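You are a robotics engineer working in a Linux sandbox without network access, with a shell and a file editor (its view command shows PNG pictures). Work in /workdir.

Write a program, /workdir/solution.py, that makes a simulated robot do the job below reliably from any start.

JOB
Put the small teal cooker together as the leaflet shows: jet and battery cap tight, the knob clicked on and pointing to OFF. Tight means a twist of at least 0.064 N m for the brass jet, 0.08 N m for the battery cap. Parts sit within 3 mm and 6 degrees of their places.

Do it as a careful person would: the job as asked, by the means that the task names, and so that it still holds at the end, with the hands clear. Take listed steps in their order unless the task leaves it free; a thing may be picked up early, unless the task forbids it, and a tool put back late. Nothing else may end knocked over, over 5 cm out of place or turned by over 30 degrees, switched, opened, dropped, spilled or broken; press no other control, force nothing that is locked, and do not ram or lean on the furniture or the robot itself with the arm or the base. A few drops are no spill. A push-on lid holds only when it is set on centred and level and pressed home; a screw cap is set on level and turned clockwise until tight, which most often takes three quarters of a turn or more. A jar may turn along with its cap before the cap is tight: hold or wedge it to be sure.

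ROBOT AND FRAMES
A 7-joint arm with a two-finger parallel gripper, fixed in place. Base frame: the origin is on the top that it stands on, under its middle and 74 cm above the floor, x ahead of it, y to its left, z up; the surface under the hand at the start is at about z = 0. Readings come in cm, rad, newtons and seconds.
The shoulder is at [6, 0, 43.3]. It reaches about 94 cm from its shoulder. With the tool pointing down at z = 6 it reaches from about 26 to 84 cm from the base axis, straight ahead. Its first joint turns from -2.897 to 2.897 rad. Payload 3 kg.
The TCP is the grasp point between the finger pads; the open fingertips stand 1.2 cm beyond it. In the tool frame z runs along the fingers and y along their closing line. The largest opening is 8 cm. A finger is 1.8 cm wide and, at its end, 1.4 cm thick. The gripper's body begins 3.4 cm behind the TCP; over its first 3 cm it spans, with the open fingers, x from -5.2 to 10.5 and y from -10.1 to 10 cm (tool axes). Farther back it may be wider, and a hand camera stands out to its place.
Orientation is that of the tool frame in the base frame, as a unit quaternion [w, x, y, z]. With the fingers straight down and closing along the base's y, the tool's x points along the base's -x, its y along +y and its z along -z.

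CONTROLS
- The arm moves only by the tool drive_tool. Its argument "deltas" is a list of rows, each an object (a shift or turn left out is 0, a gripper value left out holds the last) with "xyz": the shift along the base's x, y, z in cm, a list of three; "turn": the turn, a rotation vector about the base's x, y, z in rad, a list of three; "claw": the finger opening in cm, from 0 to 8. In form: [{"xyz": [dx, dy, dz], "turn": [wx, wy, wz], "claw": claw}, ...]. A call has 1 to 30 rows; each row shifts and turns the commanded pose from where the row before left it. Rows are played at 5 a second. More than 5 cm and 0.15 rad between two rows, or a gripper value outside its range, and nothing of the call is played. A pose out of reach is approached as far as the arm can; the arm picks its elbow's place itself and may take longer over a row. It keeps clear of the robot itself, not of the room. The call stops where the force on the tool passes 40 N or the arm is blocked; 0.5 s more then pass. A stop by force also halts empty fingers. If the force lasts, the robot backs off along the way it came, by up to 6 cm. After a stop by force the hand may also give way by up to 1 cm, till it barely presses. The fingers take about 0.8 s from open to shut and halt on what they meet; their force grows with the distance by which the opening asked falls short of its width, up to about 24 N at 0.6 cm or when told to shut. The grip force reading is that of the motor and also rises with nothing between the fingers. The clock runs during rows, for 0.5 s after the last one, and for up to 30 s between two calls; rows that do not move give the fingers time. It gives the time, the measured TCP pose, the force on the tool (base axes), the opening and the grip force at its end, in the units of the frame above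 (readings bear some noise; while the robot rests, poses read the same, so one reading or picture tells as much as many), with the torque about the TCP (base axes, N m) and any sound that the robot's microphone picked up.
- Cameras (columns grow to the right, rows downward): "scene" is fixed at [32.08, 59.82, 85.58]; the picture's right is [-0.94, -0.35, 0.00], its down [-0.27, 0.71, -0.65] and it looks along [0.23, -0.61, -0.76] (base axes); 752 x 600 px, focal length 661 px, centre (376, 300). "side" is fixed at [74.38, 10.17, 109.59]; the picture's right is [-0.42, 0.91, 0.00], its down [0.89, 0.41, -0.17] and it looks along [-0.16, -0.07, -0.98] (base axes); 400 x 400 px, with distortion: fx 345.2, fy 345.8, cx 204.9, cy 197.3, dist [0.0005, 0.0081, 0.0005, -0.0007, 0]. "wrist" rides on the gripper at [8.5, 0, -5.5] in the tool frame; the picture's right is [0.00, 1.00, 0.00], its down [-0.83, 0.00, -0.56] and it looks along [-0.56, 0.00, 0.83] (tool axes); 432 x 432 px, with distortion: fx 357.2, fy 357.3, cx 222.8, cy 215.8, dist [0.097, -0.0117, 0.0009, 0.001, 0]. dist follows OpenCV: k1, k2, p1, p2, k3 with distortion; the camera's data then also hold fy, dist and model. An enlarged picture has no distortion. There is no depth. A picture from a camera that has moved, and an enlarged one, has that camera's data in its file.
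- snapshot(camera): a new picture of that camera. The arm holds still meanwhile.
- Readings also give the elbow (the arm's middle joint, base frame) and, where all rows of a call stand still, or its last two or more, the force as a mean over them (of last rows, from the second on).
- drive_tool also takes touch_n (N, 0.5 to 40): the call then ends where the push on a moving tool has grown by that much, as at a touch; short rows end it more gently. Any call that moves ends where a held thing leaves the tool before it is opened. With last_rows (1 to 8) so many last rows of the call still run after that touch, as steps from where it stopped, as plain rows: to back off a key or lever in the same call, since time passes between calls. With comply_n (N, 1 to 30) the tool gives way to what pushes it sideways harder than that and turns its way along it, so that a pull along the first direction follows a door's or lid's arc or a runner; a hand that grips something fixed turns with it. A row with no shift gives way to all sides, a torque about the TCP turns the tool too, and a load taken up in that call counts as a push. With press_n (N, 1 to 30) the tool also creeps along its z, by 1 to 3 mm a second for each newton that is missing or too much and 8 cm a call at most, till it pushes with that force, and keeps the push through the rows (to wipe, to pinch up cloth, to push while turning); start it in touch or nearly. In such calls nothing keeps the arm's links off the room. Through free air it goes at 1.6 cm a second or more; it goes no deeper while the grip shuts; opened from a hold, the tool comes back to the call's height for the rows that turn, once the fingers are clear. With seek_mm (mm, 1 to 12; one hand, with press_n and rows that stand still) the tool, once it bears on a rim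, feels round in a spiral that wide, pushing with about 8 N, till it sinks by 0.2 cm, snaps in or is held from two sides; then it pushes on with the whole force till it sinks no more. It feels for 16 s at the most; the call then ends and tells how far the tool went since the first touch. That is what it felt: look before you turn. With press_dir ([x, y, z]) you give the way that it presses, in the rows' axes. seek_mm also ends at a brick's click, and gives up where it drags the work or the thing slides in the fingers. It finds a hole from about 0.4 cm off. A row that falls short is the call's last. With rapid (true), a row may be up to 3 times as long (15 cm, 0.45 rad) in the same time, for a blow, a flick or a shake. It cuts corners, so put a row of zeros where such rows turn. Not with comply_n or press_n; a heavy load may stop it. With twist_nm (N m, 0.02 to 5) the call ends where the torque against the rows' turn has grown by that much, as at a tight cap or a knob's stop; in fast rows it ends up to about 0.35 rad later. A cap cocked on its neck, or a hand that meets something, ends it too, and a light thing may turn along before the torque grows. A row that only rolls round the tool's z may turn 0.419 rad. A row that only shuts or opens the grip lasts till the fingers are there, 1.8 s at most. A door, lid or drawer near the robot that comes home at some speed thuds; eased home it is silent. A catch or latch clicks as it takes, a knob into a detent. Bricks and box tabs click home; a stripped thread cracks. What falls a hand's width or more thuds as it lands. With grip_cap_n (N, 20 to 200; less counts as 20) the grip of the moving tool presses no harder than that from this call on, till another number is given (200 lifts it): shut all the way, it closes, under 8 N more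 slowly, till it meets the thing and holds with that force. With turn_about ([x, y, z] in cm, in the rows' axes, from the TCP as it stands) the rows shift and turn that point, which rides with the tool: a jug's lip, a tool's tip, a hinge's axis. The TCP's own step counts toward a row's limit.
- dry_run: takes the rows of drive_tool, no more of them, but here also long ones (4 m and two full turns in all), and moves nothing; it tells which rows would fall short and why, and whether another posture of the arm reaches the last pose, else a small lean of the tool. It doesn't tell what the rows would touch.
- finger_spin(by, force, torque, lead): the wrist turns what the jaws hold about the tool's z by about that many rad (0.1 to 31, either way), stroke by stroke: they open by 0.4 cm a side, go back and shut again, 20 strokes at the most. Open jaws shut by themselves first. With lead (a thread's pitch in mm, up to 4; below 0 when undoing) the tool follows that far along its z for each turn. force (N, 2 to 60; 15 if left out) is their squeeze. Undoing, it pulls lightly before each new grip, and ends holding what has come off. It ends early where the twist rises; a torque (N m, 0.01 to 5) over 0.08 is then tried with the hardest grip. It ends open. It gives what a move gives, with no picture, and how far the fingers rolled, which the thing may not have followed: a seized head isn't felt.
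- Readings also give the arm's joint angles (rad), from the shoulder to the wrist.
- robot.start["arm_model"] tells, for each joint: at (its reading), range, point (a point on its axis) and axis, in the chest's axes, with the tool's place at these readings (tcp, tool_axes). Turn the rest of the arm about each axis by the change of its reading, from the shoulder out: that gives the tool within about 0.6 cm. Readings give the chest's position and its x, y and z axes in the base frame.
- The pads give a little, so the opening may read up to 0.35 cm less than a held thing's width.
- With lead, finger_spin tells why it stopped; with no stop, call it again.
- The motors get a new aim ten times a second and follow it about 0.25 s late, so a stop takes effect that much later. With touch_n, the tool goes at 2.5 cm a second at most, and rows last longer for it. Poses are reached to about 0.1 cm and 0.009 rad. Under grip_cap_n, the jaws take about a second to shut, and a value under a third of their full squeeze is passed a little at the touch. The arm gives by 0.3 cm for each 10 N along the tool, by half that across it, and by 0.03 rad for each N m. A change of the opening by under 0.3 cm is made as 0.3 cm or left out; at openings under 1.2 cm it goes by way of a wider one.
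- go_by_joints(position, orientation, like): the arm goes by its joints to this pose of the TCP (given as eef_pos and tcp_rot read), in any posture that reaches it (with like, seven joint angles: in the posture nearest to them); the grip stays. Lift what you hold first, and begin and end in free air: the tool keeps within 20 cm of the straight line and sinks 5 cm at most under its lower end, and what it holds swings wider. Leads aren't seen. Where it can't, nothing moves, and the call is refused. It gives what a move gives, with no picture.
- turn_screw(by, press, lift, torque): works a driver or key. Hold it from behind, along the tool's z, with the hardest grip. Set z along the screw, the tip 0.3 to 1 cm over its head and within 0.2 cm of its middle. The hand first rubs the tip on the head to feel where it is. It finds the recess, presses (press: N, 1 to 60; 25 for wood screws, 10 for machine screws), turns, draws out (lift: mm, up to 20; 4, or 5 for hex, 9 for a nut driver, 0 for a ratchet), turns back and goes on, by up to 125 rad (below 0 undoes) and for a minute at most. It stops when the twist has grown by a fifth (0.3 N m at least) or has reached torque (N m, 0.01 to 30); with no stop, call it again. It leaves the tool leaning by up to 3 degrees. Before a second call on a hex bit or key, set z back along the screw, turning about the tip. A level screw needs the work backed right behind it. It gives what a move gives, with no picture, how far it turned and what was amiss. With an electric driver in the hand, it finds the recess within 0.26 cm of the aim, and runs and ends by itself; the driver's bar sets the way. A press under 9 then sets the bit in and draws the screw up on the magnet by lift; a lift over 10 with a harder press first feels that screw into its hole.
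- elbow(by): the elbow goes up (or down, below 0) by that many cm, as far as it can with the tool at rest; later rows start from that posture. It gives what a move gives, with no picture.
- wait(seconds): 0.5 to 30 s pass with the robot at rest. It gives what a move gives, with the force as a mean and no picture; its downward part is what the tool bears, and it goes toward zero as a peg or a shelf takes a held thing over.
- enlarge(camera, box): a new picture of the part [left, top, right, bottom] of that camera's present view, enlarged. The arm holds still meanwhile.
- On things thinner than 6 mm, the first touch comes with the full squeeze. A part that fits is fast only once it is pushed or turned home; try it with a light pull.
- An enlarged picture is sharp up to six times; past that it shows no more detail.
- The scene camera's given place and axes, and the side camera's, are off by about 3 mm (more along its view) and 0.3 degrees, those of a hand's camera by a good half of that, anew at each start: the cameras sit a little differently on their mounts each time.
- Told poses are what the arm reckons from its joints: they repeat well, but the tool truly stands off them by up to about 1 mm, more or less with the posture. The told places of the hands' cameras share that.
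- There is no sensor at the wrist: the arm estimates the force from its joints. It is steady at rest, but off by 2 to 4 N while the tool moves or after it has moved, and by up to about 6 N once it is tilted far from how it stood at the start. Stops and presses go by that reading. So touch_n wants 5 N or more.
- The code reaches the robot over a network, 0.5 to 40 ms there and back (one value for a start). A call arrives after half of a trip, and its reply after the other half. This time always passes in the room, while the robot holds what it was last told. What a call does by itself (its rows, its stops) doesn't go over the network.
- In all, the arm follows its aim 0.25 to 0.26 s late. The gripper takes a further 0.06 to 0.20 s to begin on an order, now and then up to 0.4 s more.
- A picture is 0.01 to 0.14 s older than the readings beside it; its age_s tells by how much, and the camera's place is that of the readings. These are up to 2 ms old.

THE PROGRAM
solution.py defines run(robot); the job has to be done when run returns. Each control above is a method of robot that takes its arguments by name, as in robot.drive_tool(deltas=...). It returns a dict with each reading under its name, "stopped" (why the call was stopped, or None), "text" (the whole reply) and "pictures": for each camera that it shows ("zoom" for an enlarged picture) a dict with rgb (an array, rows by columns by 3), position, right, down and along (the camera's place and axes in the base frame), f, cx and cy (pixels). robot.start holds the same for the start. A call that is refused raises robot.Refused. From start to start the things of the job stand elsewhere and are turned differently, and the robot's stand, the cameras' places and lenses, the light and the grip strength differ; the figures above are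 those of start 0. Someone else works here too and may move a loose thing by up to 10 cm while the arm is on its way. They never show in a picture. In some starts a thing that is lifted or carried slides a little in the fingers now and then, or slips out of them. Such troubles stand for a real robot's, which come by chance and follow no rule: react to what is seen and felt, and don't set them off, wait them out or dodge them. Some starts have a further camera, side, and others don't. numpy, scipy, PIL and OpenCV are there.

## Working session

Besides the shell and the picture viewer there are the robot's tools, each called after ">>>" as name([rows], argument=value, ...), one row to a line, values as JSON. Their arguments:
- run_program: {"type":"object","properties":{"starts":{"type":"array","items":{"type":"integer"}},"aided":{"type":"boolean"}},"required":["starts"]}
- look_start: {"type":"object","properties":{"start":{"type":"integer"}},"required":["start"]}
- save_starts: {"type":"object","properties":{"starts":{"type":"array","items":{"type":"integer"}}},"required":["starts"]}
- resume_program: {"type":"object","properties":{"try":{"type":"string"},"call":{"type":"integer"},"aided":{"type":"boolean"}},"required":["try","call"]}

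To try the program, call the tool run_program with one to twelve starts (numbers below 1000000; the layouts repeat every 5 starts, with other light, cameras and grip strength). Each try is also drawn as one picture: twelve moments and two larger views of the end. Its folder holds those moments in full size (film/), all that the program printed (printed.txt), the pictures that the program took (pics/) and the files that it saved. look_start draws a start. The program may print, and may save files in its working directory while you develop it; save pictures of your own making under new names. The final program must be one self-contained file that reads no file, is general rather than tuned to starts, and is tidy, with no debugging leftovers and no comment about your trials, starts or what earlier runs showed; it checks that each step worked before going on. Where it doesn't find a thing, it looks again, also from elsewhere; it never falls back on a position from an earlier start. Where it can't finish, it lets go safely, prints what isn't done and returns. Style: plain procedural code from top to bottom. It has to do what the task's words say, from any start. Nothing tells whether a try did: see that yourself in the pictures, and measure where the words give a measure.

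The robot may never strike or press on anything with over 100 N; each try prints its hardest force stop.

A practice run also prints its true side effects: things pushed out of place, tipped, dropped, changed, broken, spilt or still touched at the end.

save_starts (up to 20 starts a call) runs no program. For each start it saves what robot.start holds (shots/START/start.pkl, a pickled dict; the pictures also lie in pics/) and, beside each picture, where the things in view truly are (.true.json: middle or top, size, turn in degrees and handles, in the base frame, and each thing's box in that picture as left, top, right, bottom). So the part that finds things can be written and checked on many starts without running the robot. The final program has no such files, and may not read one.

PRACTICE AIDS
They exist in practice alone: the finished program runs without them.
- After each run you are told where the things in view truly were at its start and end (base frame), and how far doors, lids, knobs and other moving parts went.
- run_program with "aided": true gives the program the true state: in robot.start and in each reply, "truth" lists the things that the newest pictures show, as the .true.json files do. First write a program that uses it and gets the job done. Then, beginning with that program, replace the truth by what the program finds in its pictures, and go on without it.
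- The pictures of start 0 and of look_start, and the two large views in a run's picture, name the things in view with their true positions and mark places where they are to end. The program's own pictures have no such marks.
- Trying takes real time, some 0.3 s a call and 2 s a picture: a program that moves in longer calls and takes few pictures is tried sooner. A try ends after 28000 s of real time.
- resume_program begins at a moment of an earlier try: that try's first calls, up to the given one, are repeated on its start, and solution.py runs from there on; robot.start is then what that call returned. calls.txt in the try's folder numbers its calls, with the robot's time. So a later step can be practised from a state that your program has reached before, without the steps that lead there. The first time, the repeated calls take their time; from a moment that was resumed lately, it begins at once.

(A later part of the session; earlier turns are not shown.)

```bash
cd /workdir && wc -l src/*.py && ls runs | tail -20
```

```text
   93 src/a_head.py
  139 src/b_shapes.py
  219 src/c_arm.py
  161 src/d_vision.py
  277 src/e_look.py
  326 src/f_steps.py
 1215 total
024_start4
024_start7
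024_start8
024_start9
025_start0
026_start0
027_start10
027_start13
027_start17
027_start22
027_start27
027_start32
027_start4
027_start8
028_start0
028_start1
028_start3
028_start4
029_start1
029_start3
```

```bash
cd /workdir && cat src/a_head.py src/b_shapes.py
```

```text
"""Put the small gas cooker together in the order of its leaflet.

Lengths are in cm. A pose is a 4 x 4 matrix in the base frame. The frame of a part lies in the middle of its
underside. The cooker's frame lies on the table under the burner, with y towards the cooker's back.
"""
from types import SimpleNamespace

import cv2
import numpy as np
from scipy.ndimage import maximum_filter
from scipy.optimize import least_squares
from scipy.spatial.transform import Rotation


class Setback(Exception):
    """A move or a look did not turn out as planned; the step may be tried anew."""


# ---------------------------------------------------------------------------------------------- poses

def shift(x=0.0, y=0.0, z=0.0):
    pose = np.eye(4)
    pose[:3, 3] = x, y, z
    return pose


def turn(x=0.0, y=0.0, z=0.0):
    """A turn by a rotation vector given in degrees."""
    pose = np.eye(4)
    pose[:3, :3] = Rotation.from_rotvec([x, y, z], degrees=True).as_matrix()
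    return pose


def offsets(steps):
    """Poses for rows of three shifts and a rotation vector in degrees."""
    steps = np.atleast_2d(steps)
    poses = np.tile(np.eye(4), (len(steps), 1, 1))
    poses[:, :3, :3] = Rotation.from_rotvec(steps[:, 3:], degrees=True).as_matrix()
    poses[:, :3, 3] = steps[:, :3]
    return poses


def place_of(pose):
    return pose[:3, 3]


def heading(pose):
    return np.degrees(np.arctan2(pose[1, 0], pose[0, 0]))


def tilt(pose):
    return np.degrees(np.arccos(np.clip(pose[2, 2], -1, 1)))


def level(pose):
    return shift(*place_of(pose)) @ turn(z=heading(pose))


def rotation_between(first, second):
    return Rotation.from_matrix(second[:3, :3] @ first[:3, :3].T).as_rotvec()


def apart(first, second):
    """The distance between two poses as seen from above."""
    return np.linalg.norm(first[:2, 3] - second[:2, 3])


def is_near(first, second, distance, angle):
    """Whether two poses differ by less than a distance and an angle in degrees."""
    return (np.linalg.norm(place_of(first - second)) < distance
            and np.degrees(np.linalg.norm(rotation_between(first, second))) < angle)


def moved(pose, points):
    return points @ np.swapaxes(pose[..., :3, :3], -1, -2) + pose[..., None, :3, 3]


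def tool_axes(yaw, lean=0.0):
    """Fingers down, the camera's side towards yaw, the fingertips swung to that side by lean."""
    return turn(z=yaw) @ turn(x=180) @ turn(y=lean)


def lattice(*axes):
    return np.stack(np.meshgrid(*axes, indexing='ij'), -1).reshape(-1, len(axes))


def box_distance(pose, low, high, points):
    """The distance of points from a box, below 0 inside it."""
    local = moved(np.linalg.inv(pose), points)
    beyond = np.maximum(np.array(low) - local, local - np.array(high))
    return np.linalg.norm(np.maximum(beyond, 0), axis=-1) + np.minimum(beyond.max(-1), 0)


# ---------------------------------------------------------------------------------------------- shapes

DECK = 6.2
BURNER, VALVE, IGNITER = (0.0, 0.0), (7.0, -13.8), (-7.0, -13.8)


def outline(corners):
    """The sides of a closed polygon."""
    return list(zip(corners, corners[1:] + corners[:1]))


def ring_points(radius, z, count):
    angles = np.arange(count) * 2 * np.pi / count
    return np.column_stack([radius * np.cos(angles), radius * np.sin(angles), np.full(count, z)])


def circle(x, y, radius, z):
    return outline(list(ring_points(radius, z, 10) + [x, y, 0]))


def rectangle(x0, x1, half_width, z):
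    return outline([(x0, -half_width, z), (x1, -half_width, z), (x1, half_width, z), (x0, half_width, z)])


def repeated(lines, count):
    """Lines repeated evenly round the z axis."""
    return [moved(turn(z=360 * k / count), np.array(line, float)) for k in range(count) for line in lines]


def make_shape(profile, smooth=(), lines=(), boxes=(), period=0):
    """A thing turned from a profile of (radius, height) corners, with straight edges and boxes added.

    Each corner gives a round edge, except those whose numbers are listed as smooth, and each outer wall gives
    points for its silhouette. The thing looks the same again after a turn by period degrees; 0 stands for any turn.
    """
    edges = []
    for number, ((radius, z), (next_radius, next_z)) in enumerate(outline(profile)):
        if radius > 0 and number not in smooth:
            points = ring_points(radius, z, int(24 + 16 * min(radius, 4)))
            edges += [(point, np.cross([0, 0, 1], point), 'round') for point in points]
        if next_z > z + 0.9 and abs(next_radius - radius) < 0.1 and number + 1 not in smooth:
            edges += [(point, (0, 0, 1), 'wall') for height in np.arange(z + 0.15, next_z - 0.1, 0.15)
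                      for point in ring_points(radius, height, 40)]
    for start, end in np.array(lines, float):
        along = np.linspace(0.12, 0.88, int(3 + 4 * min(np.linalg.norm(end - start), 3)))
        edges += [(start + share * (end - start), end - start, 'straight') for share in along]
    points, tangents, kinds = map(np.array, zip(*edges))
    section = np.zeros((500, 600), np.uint8)
    cv2.fillPoly(section, [np.round(np.array(profile) * 50).astype(np.int32)], 1)
    return SimpleNamespace(points=points, tangents=tangents / np.linalg.norm(tangents, axis=1, keepdims=True),
                           is_straight=kinds == 'straight', is_wall=kinds == 'wall', boxes=boxes, period=period,
                           section=cv2.erode(section, np.ones((3, 3), np.uint8)),
                           bore=np.min(profile, 0)[0], radius=np.max(profile, 0)[0], shoulder=np.max(profile, 0)[1],
                           height=points[:, 2].max())


SHAPES = {
    'jet': make_shape(
        [(0, 0), (0.7, 0), (0.7, 1.3), (0.59, 1.3), (0.35, 1.7), (0, 1.7)], smooth=(1, 2), period=60,
        lines=repeated([((-0.4, 0.7, z), (0.4, 0.7, z)) for z in (0, 1.3)], 6)),
    'mixing tube': make_shape(
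        [(1.28, 0), (2.15, 0), (2.15, 0.39), (1.7, 0.39), (1.7, 4.04), (1.55, 4.2), (1.28, 4.2)], period=90,
        lines=repeated([((1.62, y, 0.94), (1.62, y, 2.46)) for y in (-0.56, 0.56)], 4)),
    'air collar': make_shape([(1.78, 0), (2.12, 0), (2.12, 1.4), (1.87, 1.4), (1.78, 1.29)]),
    'spill dish': make_shape(
        [(2.45, 0), (5.5, 0), (5.5, 0.68), (7.3, 0.68), (7.3, 1.6), (7.05, 1.6), (7.05, 0.95), (5.27, 0.95),
         (5.27, 0.3), (2.72, 0.3), (2.72, 1.6), (2.44, 1.6)], smooth=(6, 8, 9)),
    'burner cup': make_shape(
        [(1.8, 0), (2.17, 0), (2.17, 1.02), (2.9, 1.02), (2.9, 2.08), (2.6, 2.08), (2.48, 1.96), (2.48, 1.33),
         (1.09, 1.33), (1.09, 1.02), (1.8, 1.02)], smooth=(9,)),
    'flame ring': make_shape([(1.9, 0), (2.4, 0), (2.4, 0.6), (2.9, 0.6), (2.9, 1.7), (2.0, 1.7), (1.9, 1.58)]),
    'burner disc': make_shape([(0, 0), (1.8, 0), (1.8, 0.6), (2.79, 0.6), (2.79, 1.18), (0, 1.45)]),
    'battery': make_shape(
        [(0, 0), (0.7, 0), (0.7, 1.2), (0.7, 3.36), (0.7, 4.8), (0.65, 4.86), (0.26, 4.86), (0.26, 5.0), (0, 5.0)],
        smooth=(1, 2, 6)),
    'battery cap': make_shape([(0, 0), (1.45, 0), (1.46, 2.62), (1.42, 2.74), (0, 2.8)], smooth=(2,)),
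    'dial ring': make_shape([(0.88, 0), (2.6, 0), (2.6, 0.7), (2.45, 0.87), (0.88, 0.87)]),
    'knob': make_shape(
        [(0, 0), (2.1, 0), (2.1, 1.25), (0, 1.25)], period=360, boxes=[((-2, -0.6, 1.2), (2, 0.6, 2.6))],
        lines=rectangle(0.3, 1.79, 0.14, 2.71) + [((-1.9, y, 1.25), (1.9, y, 1.25)) for y in (-0.65, 0.65)]),
    'pot rest': make_shape(
        [(8.5, 0), (9.4, 0), (9.4, 1.0), (8.5, 1.0)], period=90, lines=repeated(rectangle(4.2, 9.4, 0.28, 6.6), 4),
        boxes=np.sort(repeated([((4.2, -0.25, 5.6), (9.4, 0.25, 6.5)), ((8.5, -0.25, 1), (9.4, 0.25, 6.5))], 4), 1)),
    'boss': make_shape(
        [(0, 0), (8, 0), (8, 2.2), (5.59, 2.2), (5.59, 0.01), (1.18, 0.01), (1.18, 0.86), (1.05, 1.0), (0.3, 1.0),
         (0.3, 1.57), (0.2, 1.7), (0, 1.7)], smooth=(1, 2)),
    'stem': make_shape([(0, 0), (0.8, 0), (0.8, 0.8), (0.7, 0.9), (0.34, 0.9), (0.34, 1.98), (0.25, 2.1), (0, 2.1)]),
    'battery tube': make_shape([(0.79, 0), (1.05, 0), (1.05, 1.6), (0.86, 1.6), (0.79, 1.48)], smooth=(0,)),
    'cooker': make_shape(
        [(5.59, 4), (8, 4), (8, DECK), (5.59, DECK)], smooth=(0, 1, 2), period=360,
        boxes=[((-12.4, -17.4, 0), (12.4, 11.4, 3.9)), ((-12.4, -17.4, 0), (12.4, -6, 6.1)),
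               ((-12.4, 6, 0), (12.4, 11.4, 6.1)), ((-12.4, -6, 0), (-6, 6, 6.1)), ((6, -6, 0), (12.4, 6, 6.1))],
        lines=outline([(-12.5, -17.5, DECK), (12.5, -17.5, DECK), (12.5, 11.5, DECK), (-12.5, 11.5, DECK)]) * 3
        + circle(*VALVE, 0.75, 7.05) + circle(*IGNITER, 1.06, 7.8)),
}

TOP_FACES = {
    'jet': (0.47, 1.5, 'golden'), 'mixing tube': (1.45, 4.2, 'light'), 'air collar': (2.0, 1.4, 'golden'),
    'spill dish': (6.0, 0.95, 'light'), 'burner cup': (1.8, 1.35, 'light'), 'flame ring': (2.45, 1.7, 'golden'),
    'burner disc': (1.5, 1.3, 'dark'), 'battery': (0.45, 4.9, 'grey'), 'battery cap': (0.8, 2.7, 'dark'),
    'dial ring': (1.7, 0.9, 'grey'), 'knob': (1.7, 1.28, 'dark'), 'pot rest': (8.95, 1.0, 'dark'),
}

FEATURES = {'boss': shift(*BURNER, 4.0), 'stem': shift(*VALVE, DECK), 'battery tube': shift(*IGNITER, DECK)}


PLAY = 1.2


def make_part(site, guide, entry, seat, width, tips, release=None, end=None, offset=0.0, has_flats=False, pitch=0.0,
              torque=0.0, leans=(0, 15, 28, 40)):
    """How a part is held and where it goes.

    guide is the thing that it is centred on. Its underside meets that thing at the height entry, may be let go
    below release, comes to rest at seat, and lies at end once it is screwed or pressed home. The jaws hold it
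    over width, offset from its middle, with the fingertips at one of the heights tips above its underside.
    """
    return SimpleNamespace(site=site, guide=guide, entry=entry, seat=seat, release=release or seat + 0.3,
                           end=end or seat, width=width, tips=tips, offset=offset, has_flats=has_flats, pitch=pitch,
                           torque=torque, leans=leans)


PARTS = {
    'jet': make_part(BURNER, 'boss', 5.7, 5.4, 1.45, (0.22, 0.68), release=5.55, end=5.0, has_flats=True, pitch=1.0,
                     torque=0.1),
    'mixing tube': make_part(BURNER, 'boss', 5.0, 4.0, 3.4, (2.0, 2.8), leans=(0, 15, 28)),
    'air collar': make_part(BURNER, 'mixing tube', 8.2, 4.38, 4.22, (0.2, 0.65), leans=(0, 15, 28, 35)),
    'spill dish': make_part(BURNER, 'mixing tube', 6.2, 5.5, 5.45, (0.5,)),
    'burner cup': make_part(BURNER, 'mixing tube', 8.2, 7.2, 5.75, (0.5,)),
    'flame ring': make_part(BURNER, 'burner cup', 9.3, 8.7, 5.77, (0.72,)),
    'burner disc': make_part(BURNER, 'flame ring', 10.4, 9.8, 5.5, (0.68,)),
    'battery': make_part(IGNITER, 'battery tube', 7.8, 4.0, 1.35, (1.6, 2.3), release=6.9, leans=(0, 28, 45, 52, 60, 66)),
    'battery cap': make_part(IGNITER, 'battery tube', 7.8, 7.17, 2.83, (0.8, 1.5), end=6.6, pitch=2.0, torque=0.13),
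    'dial ring': make_part(VALVE, 'stem', 7.1, 6.2, 5.13, (0.12,), leans=(0, 15, 28, 40, 48)),
    'knob': make_part(VALVE, 'stem', 8.3, 7.3, 4.2, (0.2,), end=7.2, leans=(0, 15, 28, 40, 48)),
    'pot rest': make_part(BURNER, 'spill dish', 6.8, 6.2, 0.6, (5.1,), offset=5.2, has_flats=True),
}
```

```bash
cd /workdir && cat src/c_arm.py src/d_vision.py
```

```text
# ---------------------------------------------------------------------------------------------- the arm

def forward(arm, joints):
    """The tool's poses for rows of joint angles, with a point on each joint's axis and its direction."""
    chain = np.tile(np.eye(4), (len(joints), 1, 1))
    points, axes = [], []
    for point, axis, angles in zip(arm.points, arm.axes, np.degrees(joints - arm.at).T):
        points.append(moved(chain, point[None])[:, 0])
        axes.append(chain[:, :3, :3] @ axis)
        chain = chain @ shift(*point) @ offsets(np.outer(angles, np.r_[0, 0, 0, axis])) @ shift(*-point)
    return chain @ arm.tool, np.stack(points, 1), np.stack(axes, 1)


def solve(arm, poses):
    """Joint angles with the elbow up for tool poses, and how far they stay from their ends (-1: out of reach)."""
    poses = np.asarray(poses)
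    wrists = poses[:, :3, 3] - 20 * poses[:, :3, 2] - arm.points[0]
    joints = np.tile([0, 0.3, 0, 2.0, 0, 1.0, 0], (len(poses), 1))
    joints[:, 0] = np.arctan2(wrists[:, 1], wrists[:, 0])
    middle = (arm.low[6] + arm.high[6]) / 2
    roll = joints[:, 0] - np.arctan2(-poses[:, 0, 1], poses[:, 1, 1])
    joints[:, 6] = (roll - middle + np.pi) % (2 * np.pi) + middle - np.pi
    for _ in range(40):
        reached, points, axes = forward(arm, joints)
        turns = Rotation.from_matrix(poses[:, :3, :3] @ np.swapaxes(reached[:, :3, :3], 1, 2)).as_rotvec()
        errors = np.hstack([(poses - reached)[:, :3, 3] / 30, turns])
        slopes = np.concatenate([np.cross(axes, reached[:, None, :3, 3] - points) / 30, axes], 2)
        slopes[:, 2] = 0
        steps = (slopes @ np.linalg.solve(np.swapaxes(slopes, 1, 2) @ slopes + 1e-4 * np.eye(6), errors[..., None]))[..., 0]
        joints = np.clip(joints + steps / np.maximum(1, np.abs(steps).max(1, keepdims=True) / 0.4), arm.low, arm.high)
    margins = np.minimum(joints - arm.low, arm.high - joints).min(1)
    return joints, np.where(np.linalg.norm(errors, axis=1) < 0.003, margins, -1)


def strain(arm, poses):
    """A cost for poses near the joints' ends or with the wrist stretched straight; infinite out of reach."""
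    joints, margins = solve(arm, poses)
    cost = 5 * np.maximum(0, 0.3 - margins) + 5 * np.maximum(0, 0.35 - joints[:, 5]) + 0.1 * np.abs(joints[:, 4])
    return np.where(margins > 0.05, cost + 0.08 * np.abs(joints[:, 6]), np.inf)


BODY_BALLS = np.vstack([
    lattice([-1.4, 0, 1.4], np.arange(-6, 7), [-4.2], [0.8]), lattice([-0.8, 0.8], np.linspace(-9.4, 9.4, 20), [-4.3], [0.8]),
    lattice([-1.5, 1.5], np.arange(-6, 7, 2), [-6.2], [1.7]), lattice([0], [-8.2, 8.2], [-6.2], [2.1]),
    lattice([0], np.linspace(-7.2, 7.2, 7), [-8.2], [3.2]), lattice([-4.4, -3], [-1, 1], [-5.2, -7, -8.5], [1]),
    lattice([0], [0], [-14, -19, -24], [5.5]), [(8.8, 0, -7, 2.3), (5, 0, -8.5, 1.2)]])


def hand_balls(job, opening):
    """Balls (x, y, z, radius) in the tool's frame that fill the hand's body, its fingers and what they hold."""
    sides = np.array([-1, 1])
    balls = [BODY_BALLS, lattice([0], sides * (opening / 2 + 0.7), [0.4, -0.8], [0.9]),
             lattice([0], sides * (opening / 2 + 1.4), [-2.4], [1.3])]
    if job.held:
        shape = SHAPES[job.held]
        rims = np.vstack([ring_points(shape.radius, z, 24) for z in (0, shape.shoulder)])
        balls.append(np.pad(moved(job.grip, rims), ((0, 0), (0, 1))))
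    return np.vstack(balls)


def shape_distance(shape, pose, points):
    """The distance of points from a thing, taken as a plain ring with its boxes."""
    local = moved(np.linalg.inv(pose), points)
    radii = np.hypot(local[..., 0], local[..., 1])
    outside = np.maximum(radii - shape.radius, shape.bore - radii)
    above = np.maximum(local[..., 2] - shape.shoulder, -local[..., 2])
    ring = np.hypot(outside.clip(min=0), above.clip(min=0)) + np.maximum(outside, above).clip(max=0)
    return np.min([ring, *(box_distance(np.eye(4), *box, local) for box in shape.boxes)], 0)


def clearance(job, tools, opening, work=()):
    """For each tool pose, the least distance between the hand and the known things.

    The fingers and what they hold may come near the things that are named as the work.
    """
    balls = hand_balls(job, opening)
    centres = moved(np.asarray(tools), balls[:, :3])
    gaps = {name: shape_distance(SHAPES[name], pose, centres) for name, pose in job.things.items()
            if name not in (job.held, 'cooker', 'boss')}
    gaps.update({name: box_distance(*box, centres) for name, box in job.boxes.items()})
    for name in set(work) & set(gaps):
        gaps[name][..., len(BODY_BALLS):] = np.inf
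    return (np.min(list(gaps.values()), 0) - balls[:, 3]).min(-1)


def take_in(job, reply, aim=None):
    """Note a reply's readings. Raises a Setback where the held part has left the fingers.

    Rows count from the commanded pose, job.aim, which the arm meets with a small random error.
    """
    w, x, y, z = reply['tcp_rot']
    job.tool = shift(*reply['eef_pos'])
    job.tool[:3, :3] = Rotation.from_quat([x, y, z, w]).as_matrix()
    job.joints, job.opening = np.array(reply['joint angles']), reply['opening']
    job.push = reply['contact_force'][2]
    is_kept = aim is not None and not reply['stopped'] and is_near(aim, job.tool, 0.15, 1)
    job.aim = line(aim, job.tool, [0.25])[0] if is_kept else job.tool
    if job.held:
        name = job.held
        job.things[name] = job.tool @ job.grip
        if 'left the tool' in str(reply['stopped']) or job.opening < 0.6 * PARTS[name].width:
            job.held = None
            lose(job, name)
            raise Setback(f'the {name} slipped out of the fingers')
    return reply


def lose(job, name):
    """Forget a thing's pose, but keep it as the place to search first."""
    if name in job.things:
        job.last_seen[name] = job.things.pop(name)


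def rows_along(start, path):
    return [{'xyz': (place_of(after) - place_of(before)).tolist(), 'turn': rotation_between(before, after).tolist()}
            for before, after in zip([start, *path], path)]


def follow(job, path, **options):
    """Drive the tool through a list of poses. Returns why it was stopped, or None."""
    for first in range(0, len(path), 30):
        poses = path[first:first + 30]
        stopped = take_in(job, job.robot.drive_tool(deltas=rows_along(job.aim, poses), **options), poses[-1])['stopped']
        if stopped:
            return stopped
    return None


def line(start, goal, shares):
    """Poses at these shares of the straight way between two poses."""
    poses = offsets(np.outer(shares, np.r_[0, 0, 0, np.degrees(rotation_between(start, goal))])) @ start
    poses[:, :3, 3] = place_of(start) + np.outer(shares, place_of(goal) - place_of(start))
    return poses


def paced(job, path):
    """Those poses of a finely divided path that make rows with a gentle start and stop, slower with a load."""
    shifts = np.linalg.norm(np.diff(path[:, :3, 3], axis=0), axis=1)
    turns = Rotation.from_matrix(path[1:, :3, :3] @ np.swapaxes(path[:-1, :3, :3], 1, 2)).magnitude()
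    effort = np.r_[0, np.cumsum(np.maximum(shifts / (2.5 if job.held else 4.0), turns / 0.12) + 1e-9)]
    speeds = np.minimum(np.arange(int(effort[-1]) + 3), np.arange(int(effort[-1]) + 3)[::-1])
    marks = np.cumsum(np.minimum(0.35 + 0.35 * speeds, 1))
    return path[np.minimum(np.searchsorted(effort, marks / marks[-1] * effort[-1]), len(path) - 1)]


def arrive(job, path):
    stopped = follow(job, path)
    if stopped:
        raise Setback(f'a move was stopped: {stopped}')
    if not is_near(job.tool, path[-1], 0.4, 2):
        raise Setback('the arm fell short of a pose')


def go_straight(job, goal):
    arrive(job, paced(job, line(job.tool, goal, np.linspace(0, 1, 300))))


def feel_towards(job, goal, step):
    """Move slowly in a straight line. Returns True where the tool met something on the way."""
    count = int(np.linalg.norm(place_of(goal - job.tool)) / step) + 1
    return bool(follow(job, line(job.tool, goal, np.arange(1, count + 1) / count), touch_n=9))


def way_to(job, goal):
    """A path to a pose that follows the joints, raised as far as it takes to pass over the known things."""
    shares = np.linspace(0, 1, 900)
    path = forward(job.arm, job.joints + np.outer(shares, solve(job.arm, [goal])[0][0] - job.joints))[0]
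    path = path @ line(np.linalg.inv(path[0]) @ job.tool, np.linalg.inv(path[-1]) @ goal, shares)
    at_ends = clearance(job, path[[0, -1]], job.opening).min() - 0.2
    best = (min(0.3, at_ends), None)
    for height in (0, 12, 15, 18, 22, 27, 33, 40):
        floor = path[:, 2, 3].clip(min=height)
        rise = line(path[0], shift(z=floor[0] - path[0, 2, 3]) @ path[0], shares)
        sink = line(shift(z=floor[-1] - goal[2, 3]) @ goal, goal, shares)
        raised = np.concatenate([rise, path, sink])
        raised[len(shares):-len(shares), 2, 3] = floor
        gap = clearance(job, raised[::12], job.opening).min()
        if gap >= min(1.5, at_ends):
            return paced(job, raised)
        if gap > best[0] + 0.05:
            best = (gap, paced(job, raised))
    return best[1]


def is_allowed(job, path):
    """Whether the robot finds a path within its reach and clear of itself."""
    chosen = np.unique(np.linspace(len(path) - 1, 0, 26).astype(int))
    return 'would fall short' not in job.robot.dry_run(deltas=rows_along(job.aim, [path[k] for k in chosen]))


def restore_posture(job):
    """Bring the arm back to its elbow-up posture, with the tool at rest, where it has strayed far from it."""
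    joints, margins = solve(job.arm, [job.tool])
    if margins[0] > 0.05 and np.abs(joints[0] - job.joints).max() > 0.6:
        swing = forward(job.arm, np.linspace(job.joints, joints[0], 20))[0]
        if clearance(job, swing, job.opening).min() > 2:
            x, y, z, w = Rotation.from_matrix(job.tool[:3, :3]).as_quat().tolist()
            try:
                take_in(job, job.robot.go_by_joints(position=place_of(job.tool).tolist(), orientation=[w, x, y, z],
                                                    like=joints[0].tolist()))
            except job.robot.Refused:
                pass


def travel_to_best(job, choices, costs):
    """Go to the first pose of the cheapest choice whose poses can all be reached. Returns that choice's number."""
    restore_posture(job)
    for number in np.argsort(costs)[:16]:
        path = way_to(job, choices[number][0]) if np.isfinite(costs[number]) else None
        if path is not None and is_allowed(job, [*path[::-1][::len(path) // 20 + 1][::-1], *choices[number][1:]]):
            arrive(job, path)
            return number
    raise Setback('there is no clear way to the pose that is needed')


def set_jaws(job, opening):
    take_in(job, job.robot.drive_tool(deltas=[{'claw': float(min(opening, 8))}, {}]), job.aim)


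# ---------------------------------------------------------------------------------------------- fitting shapes

def project(view, points):
    local = (points - place_of(view.pose)) @ view.pose[:3, :3]
    return local[..., :2] / np.maximum(local[..., 2:], 0.1) * view.f + view.centre


def sample(image, pixels):
    flat = pixels.reshape(-1, 2).astype(np.float32) - 0.5
    rows = np.resize(flat, (len(flat) // 1000 + 1, 1000, 2))
    values = cv2.remap(image, rows, None, cv2.INTER_LINEAR).reshape(len(rows) * 1000, -1)
    return values[:len(flat)].reshape(*pixels.shape[:-1], values.shape[1])


def edge_field(view, blur):
    """The picture's colour gradients as a structure tensor, scaled so that an edge reads alike at any blur."""
    if blur not in view.fields:
        image = cv2.GaussianBlur(np.sqrt(view.rgb.astype(np.float32) + 4), (0, 0), blur) * blur / 8
        gx, gy = cv2.Sobel(image, cv2.CV_32F, 1, 0), cv2.Sobel(image, cv2.CV_32F, 0, 1)
        view.fields[blur] = np.dstack([(gx * gx).sum(2), (gx * gy).sum(2), (gy * gy).sum(2)])
    return view.fields[blur]


def drawn_edges(view, poses, points, tangents):
    """Where edge points fall in the picture, and the edges' normals there."""
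    pixels = project(view, moved(poses, points))
    along = project(view, moved(poses, points + 0.01 * tangents)) - pixels
    along /= np.linalg.norm(along, axis=-1, keepdims=True) + 1e-9
    return pixels, np.stack([along[..., 1], -along[..., 0]], -1)


def contrasts(field, pixels, normals):
    """The picture's contrast across and along expected edges."""
    xx, xy, yy = np.moveaxis(sample(field, pixels), -1, 0)
    nx, ny = normals[..., 0], normals[..., 1]
    across = np.maximum(xx * nx * nx + 2 * xy * nx * ny + yy * ny * ny, 0)
    return np.sqrt(across), np.sqrt(np.maximum(xx + yy - across, 0))


def support(view, poses, points, tangents, blur):
    """For each pose, how well the picture bears out these edge points: about 0 for nothing, up to 1."""
    scores = []
    for batch in np.array_split(poses, len(poses) * len(points) // 200000 + 1):
        across, along = contrasts(edge_field(view, blur), *drawn_edges(view, batch, points, tangents))
        scores.append(((across - along) / (across + along + 0.25)).sum(-1) / max(len(points), 1))
    return np.concatenate(scores)


def inside(shape, pose, points):
    local = moved(np.linalg.inv(pose), points)
    column, row = (np.hypot(local[..., 0], local[..., 1]) * 50 + 0.5).astype(int), (local[..., 2] * 50 + 0.5).astype(int)
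    rows, columns = shape.section.shape
    hit = (local[..., 2] > 0) & (shape.section[np.clip(row, 0, rows - 1), np.minimum(column, columns - 1)] > 0)
    for low, high in shape.boxes:
        hit |= ((local > low) & (local < high)).all(-1)
    return hit


def in_sight(view, shape, pose, others=()):
    """Which of a shape's edge points the camera can see past the shape itself, the robot and other things."""
    points = moved(pose, shape.points)
    rays = place_of(view.pose) - points
    pixels = project(view, points)
    seen = ((pixels > 3) & (pixels < view.size - 3)).all(1)
    outward, towards = shape.points[:, :2] @ [1, 1j], (rays @ pose[:3, :2]) @ [1, 1j]
    is_grazed = np.abs(np.abs(np.angle(towards / (outward + 1e-9))) - np.pi / 2) < np.pi / 40
    seen &= ~shape.is_wall | (is_grazed & (np.abs(towards) > 0.25 * np.linalg.norm(rays, axis=1)))
    points, rays = points[seen, None], rays[seen, None]
    spots = points + np.minimum(np.geomspace(0.08, 30, 60) / np.linalg.norm(rays, axis=2), 1)[..., None] * rays
    hidden = inside(shape, pose, spots)
    for other_shape, other_pose in others:
        hidden |= inside(other_shape, other_pose, spots)
    for box_pose, low, high in view.screens:
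        hidden |= box_distance(box_pose, low, high, spots) < 0
    seen[seen] = ~hidden.any(1)
    return seen


def polish(view, shape, guess, reach, others, frame):
    """Draw a pose onto the nearest edges in the picture; reach tells how far it may stray along a frame's axes."""
    pose = guess
    axes = np.linalg.inv(guess) @ shift(*place_of(guess - frame)) @ frame
    nudge = np.array([0.01, 0.01, 0.01, 0.1, 0.1, 0.1])
    for blur, width in ((2, 6), (1.2, 3), (1.2, 2)):
        seen = in_sight(view, shape, pose, others)
        if seen.sum() < 12:
            return pose, 0.0
        points, tangents = shape.points[seen], shape.tangents[seen]
        across = np.linspace(-width, width, 25)
        for _ in range(4):
            pixels, normals = drawn_edges(view, pose, points, tangents)
            strength, sideways = contrasts(edge_field(view, blur), pixels[:, None] + across[:, None] * normals[:, None],
                                           normals[:, None])
            is_peak = (strength[:, 1:-1] > strength[:, :-2]) & (strength[:, 1:-1] >= strength[:, 2:])
            merit = is_peak * (np.maximum(strength - sideways, 0) / (strength + 0.25))[:, 1:-1]
            merit *= np.exp(-0.5 * (across[1:-1] / width) ** 2)
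            gaps = across[1:-1][merit.argmax(1)]
            weights = merit.max(1) / np.sqrt(1 + (3 * gaps / width) ** 2) / 4
            nudged = pose @ axes @ offsets(np.diag(nudge)) @ axes.T
            slopes = ((project(view, moved(nudged, points)) - pixels) * normals).sum(-1).T / nudge
            stray = np.linalg.inv(guess @ axes) @ pose @ axes
            stray = np.r_[place_of(stray), np.degrees(rotation_between(np.eye(4), stray))]
            matrix = np.vstack([slopes * weights[:, None], np.diag(1 / reach)])
            step = np.linalg.lstsq(matrix, np.r_[gaps * weights, -stray / reach], rcond=None)[0]
            pose = pose @ axes @ offsets(step)[0] @ axes.T
    return pose, support(view, pose[None], points, tangents, 1.2)[0]


def best_turn(view, shape, pose, others):
    """The turn about its own axis at which a shape's straight edges fit best."""
    best = (-np.inf, pose)
    for angle in np.arange(-shape.period / 2, shape.period / 2, 15):
        seen = shape.is_straight & in_sight(view, shape, pose @ turn(z=angle + 7.5), others)
        poses = pose @ offsets(lattice([0], [0], [0], [0], [0], angle + np.arange(0, 15, 1.5)))
        scores = support(view, poses, shape.points[seen], shape.tangents[seen], 2) * seen.sum() / (seen.sum() + 10)
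        best = max(best, (scores.max(), poses[scores.argmax()]), key=lambda pair: pair[0])
    return best[1]


def turn_by_windows(view, pose):
    """The mixing tube's pose, turned so that its four windows fall on the dark stretches of its wall."""
    wall = ring_points(1.7, 1.7, 360)
    rays = moved(np.linalg.inv(pose), place_of(view.pose)[None]) - wall
    facing = np.flatnonzero((rays * wall)[:, :2].sum(1) > 0.12 * np.linalg.norm(rays, axis=1))
    if len(facing) < 60:
        return pose
    shades = np.log(sample(view.rgb, project(view, moved(pose, wall[facing]))).sum(1) + 10.0)
    angles = np.arange(-45, 45)
    is_window = np.abs((facing - angles[:, None] + 45) % 90 - 45) < 19.5
    return pose @ turn(z=angles[np.argmin(is_window @ (shades - shades.mean()))])


def fit(view, name, guess, reach, others=(), frame=None):
    """The pose at which a shape fits the picture best, and its score.

    reach gives the search's range along (cm) and about (degrees) the axes of a frame, else of the guess itself.
    """
    shape, reach = SHAPES[name], np.maximum(np.array(reach, float), 1e-3)
    any_turn = shape.period > 0 and reach[5] >= shape.period / 2
    seen = in_sight(view, shape, guess, others) & ~(shape.is_straight & any_turn)
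    if seen.sum() < 12:
        return guess, 0.0
    pixel = np.linalg.norm(place_of(guess) - place_of(view.pose)) / view.f
    blur = 3 if shape.radius / pixel > 30 else 2
    step = 1.6 * blur * pixel * np.r_[1, 1, 1.3, np.full(3, 75 / max(shape.radius, shape.height))]
    counts = (reach / step + 0.3).astype(int) * [1, 1, 1, reach[3] > 7, reach[4] > 7, not any_turn]
    steps = lattice(*[np.arange(-count, count + 1) * size for count, size in zip(counts, step)])
    frame = guess if frame is None else frame
    poses = frame @ offsets(steps) @ np.linalg.inv(frame) @ guess
    few = np.flatnonzero(seen)[::seen.sum() // 120 + 1]
    scores = support(view, poses, shape.points[few], shape.tangents[few], blur)
    peaks = np.flatnonzero(scores == maximum_filter(scores.reshape(2 * counts + 1), 3).ravel())
    results = []
    for index in peaks[np.argsort(-scores[peaks])][:3]:
        pose = poses[index]
        if any_turn:
            pose = turn_by_windows(view, pose) if name == 'mixing tube' else best_turn(view, shape, pose, others)
        results.append(polish(view, shape, pose, reach, others, frame))
    return max(results, key=lambda result: result[1])
```

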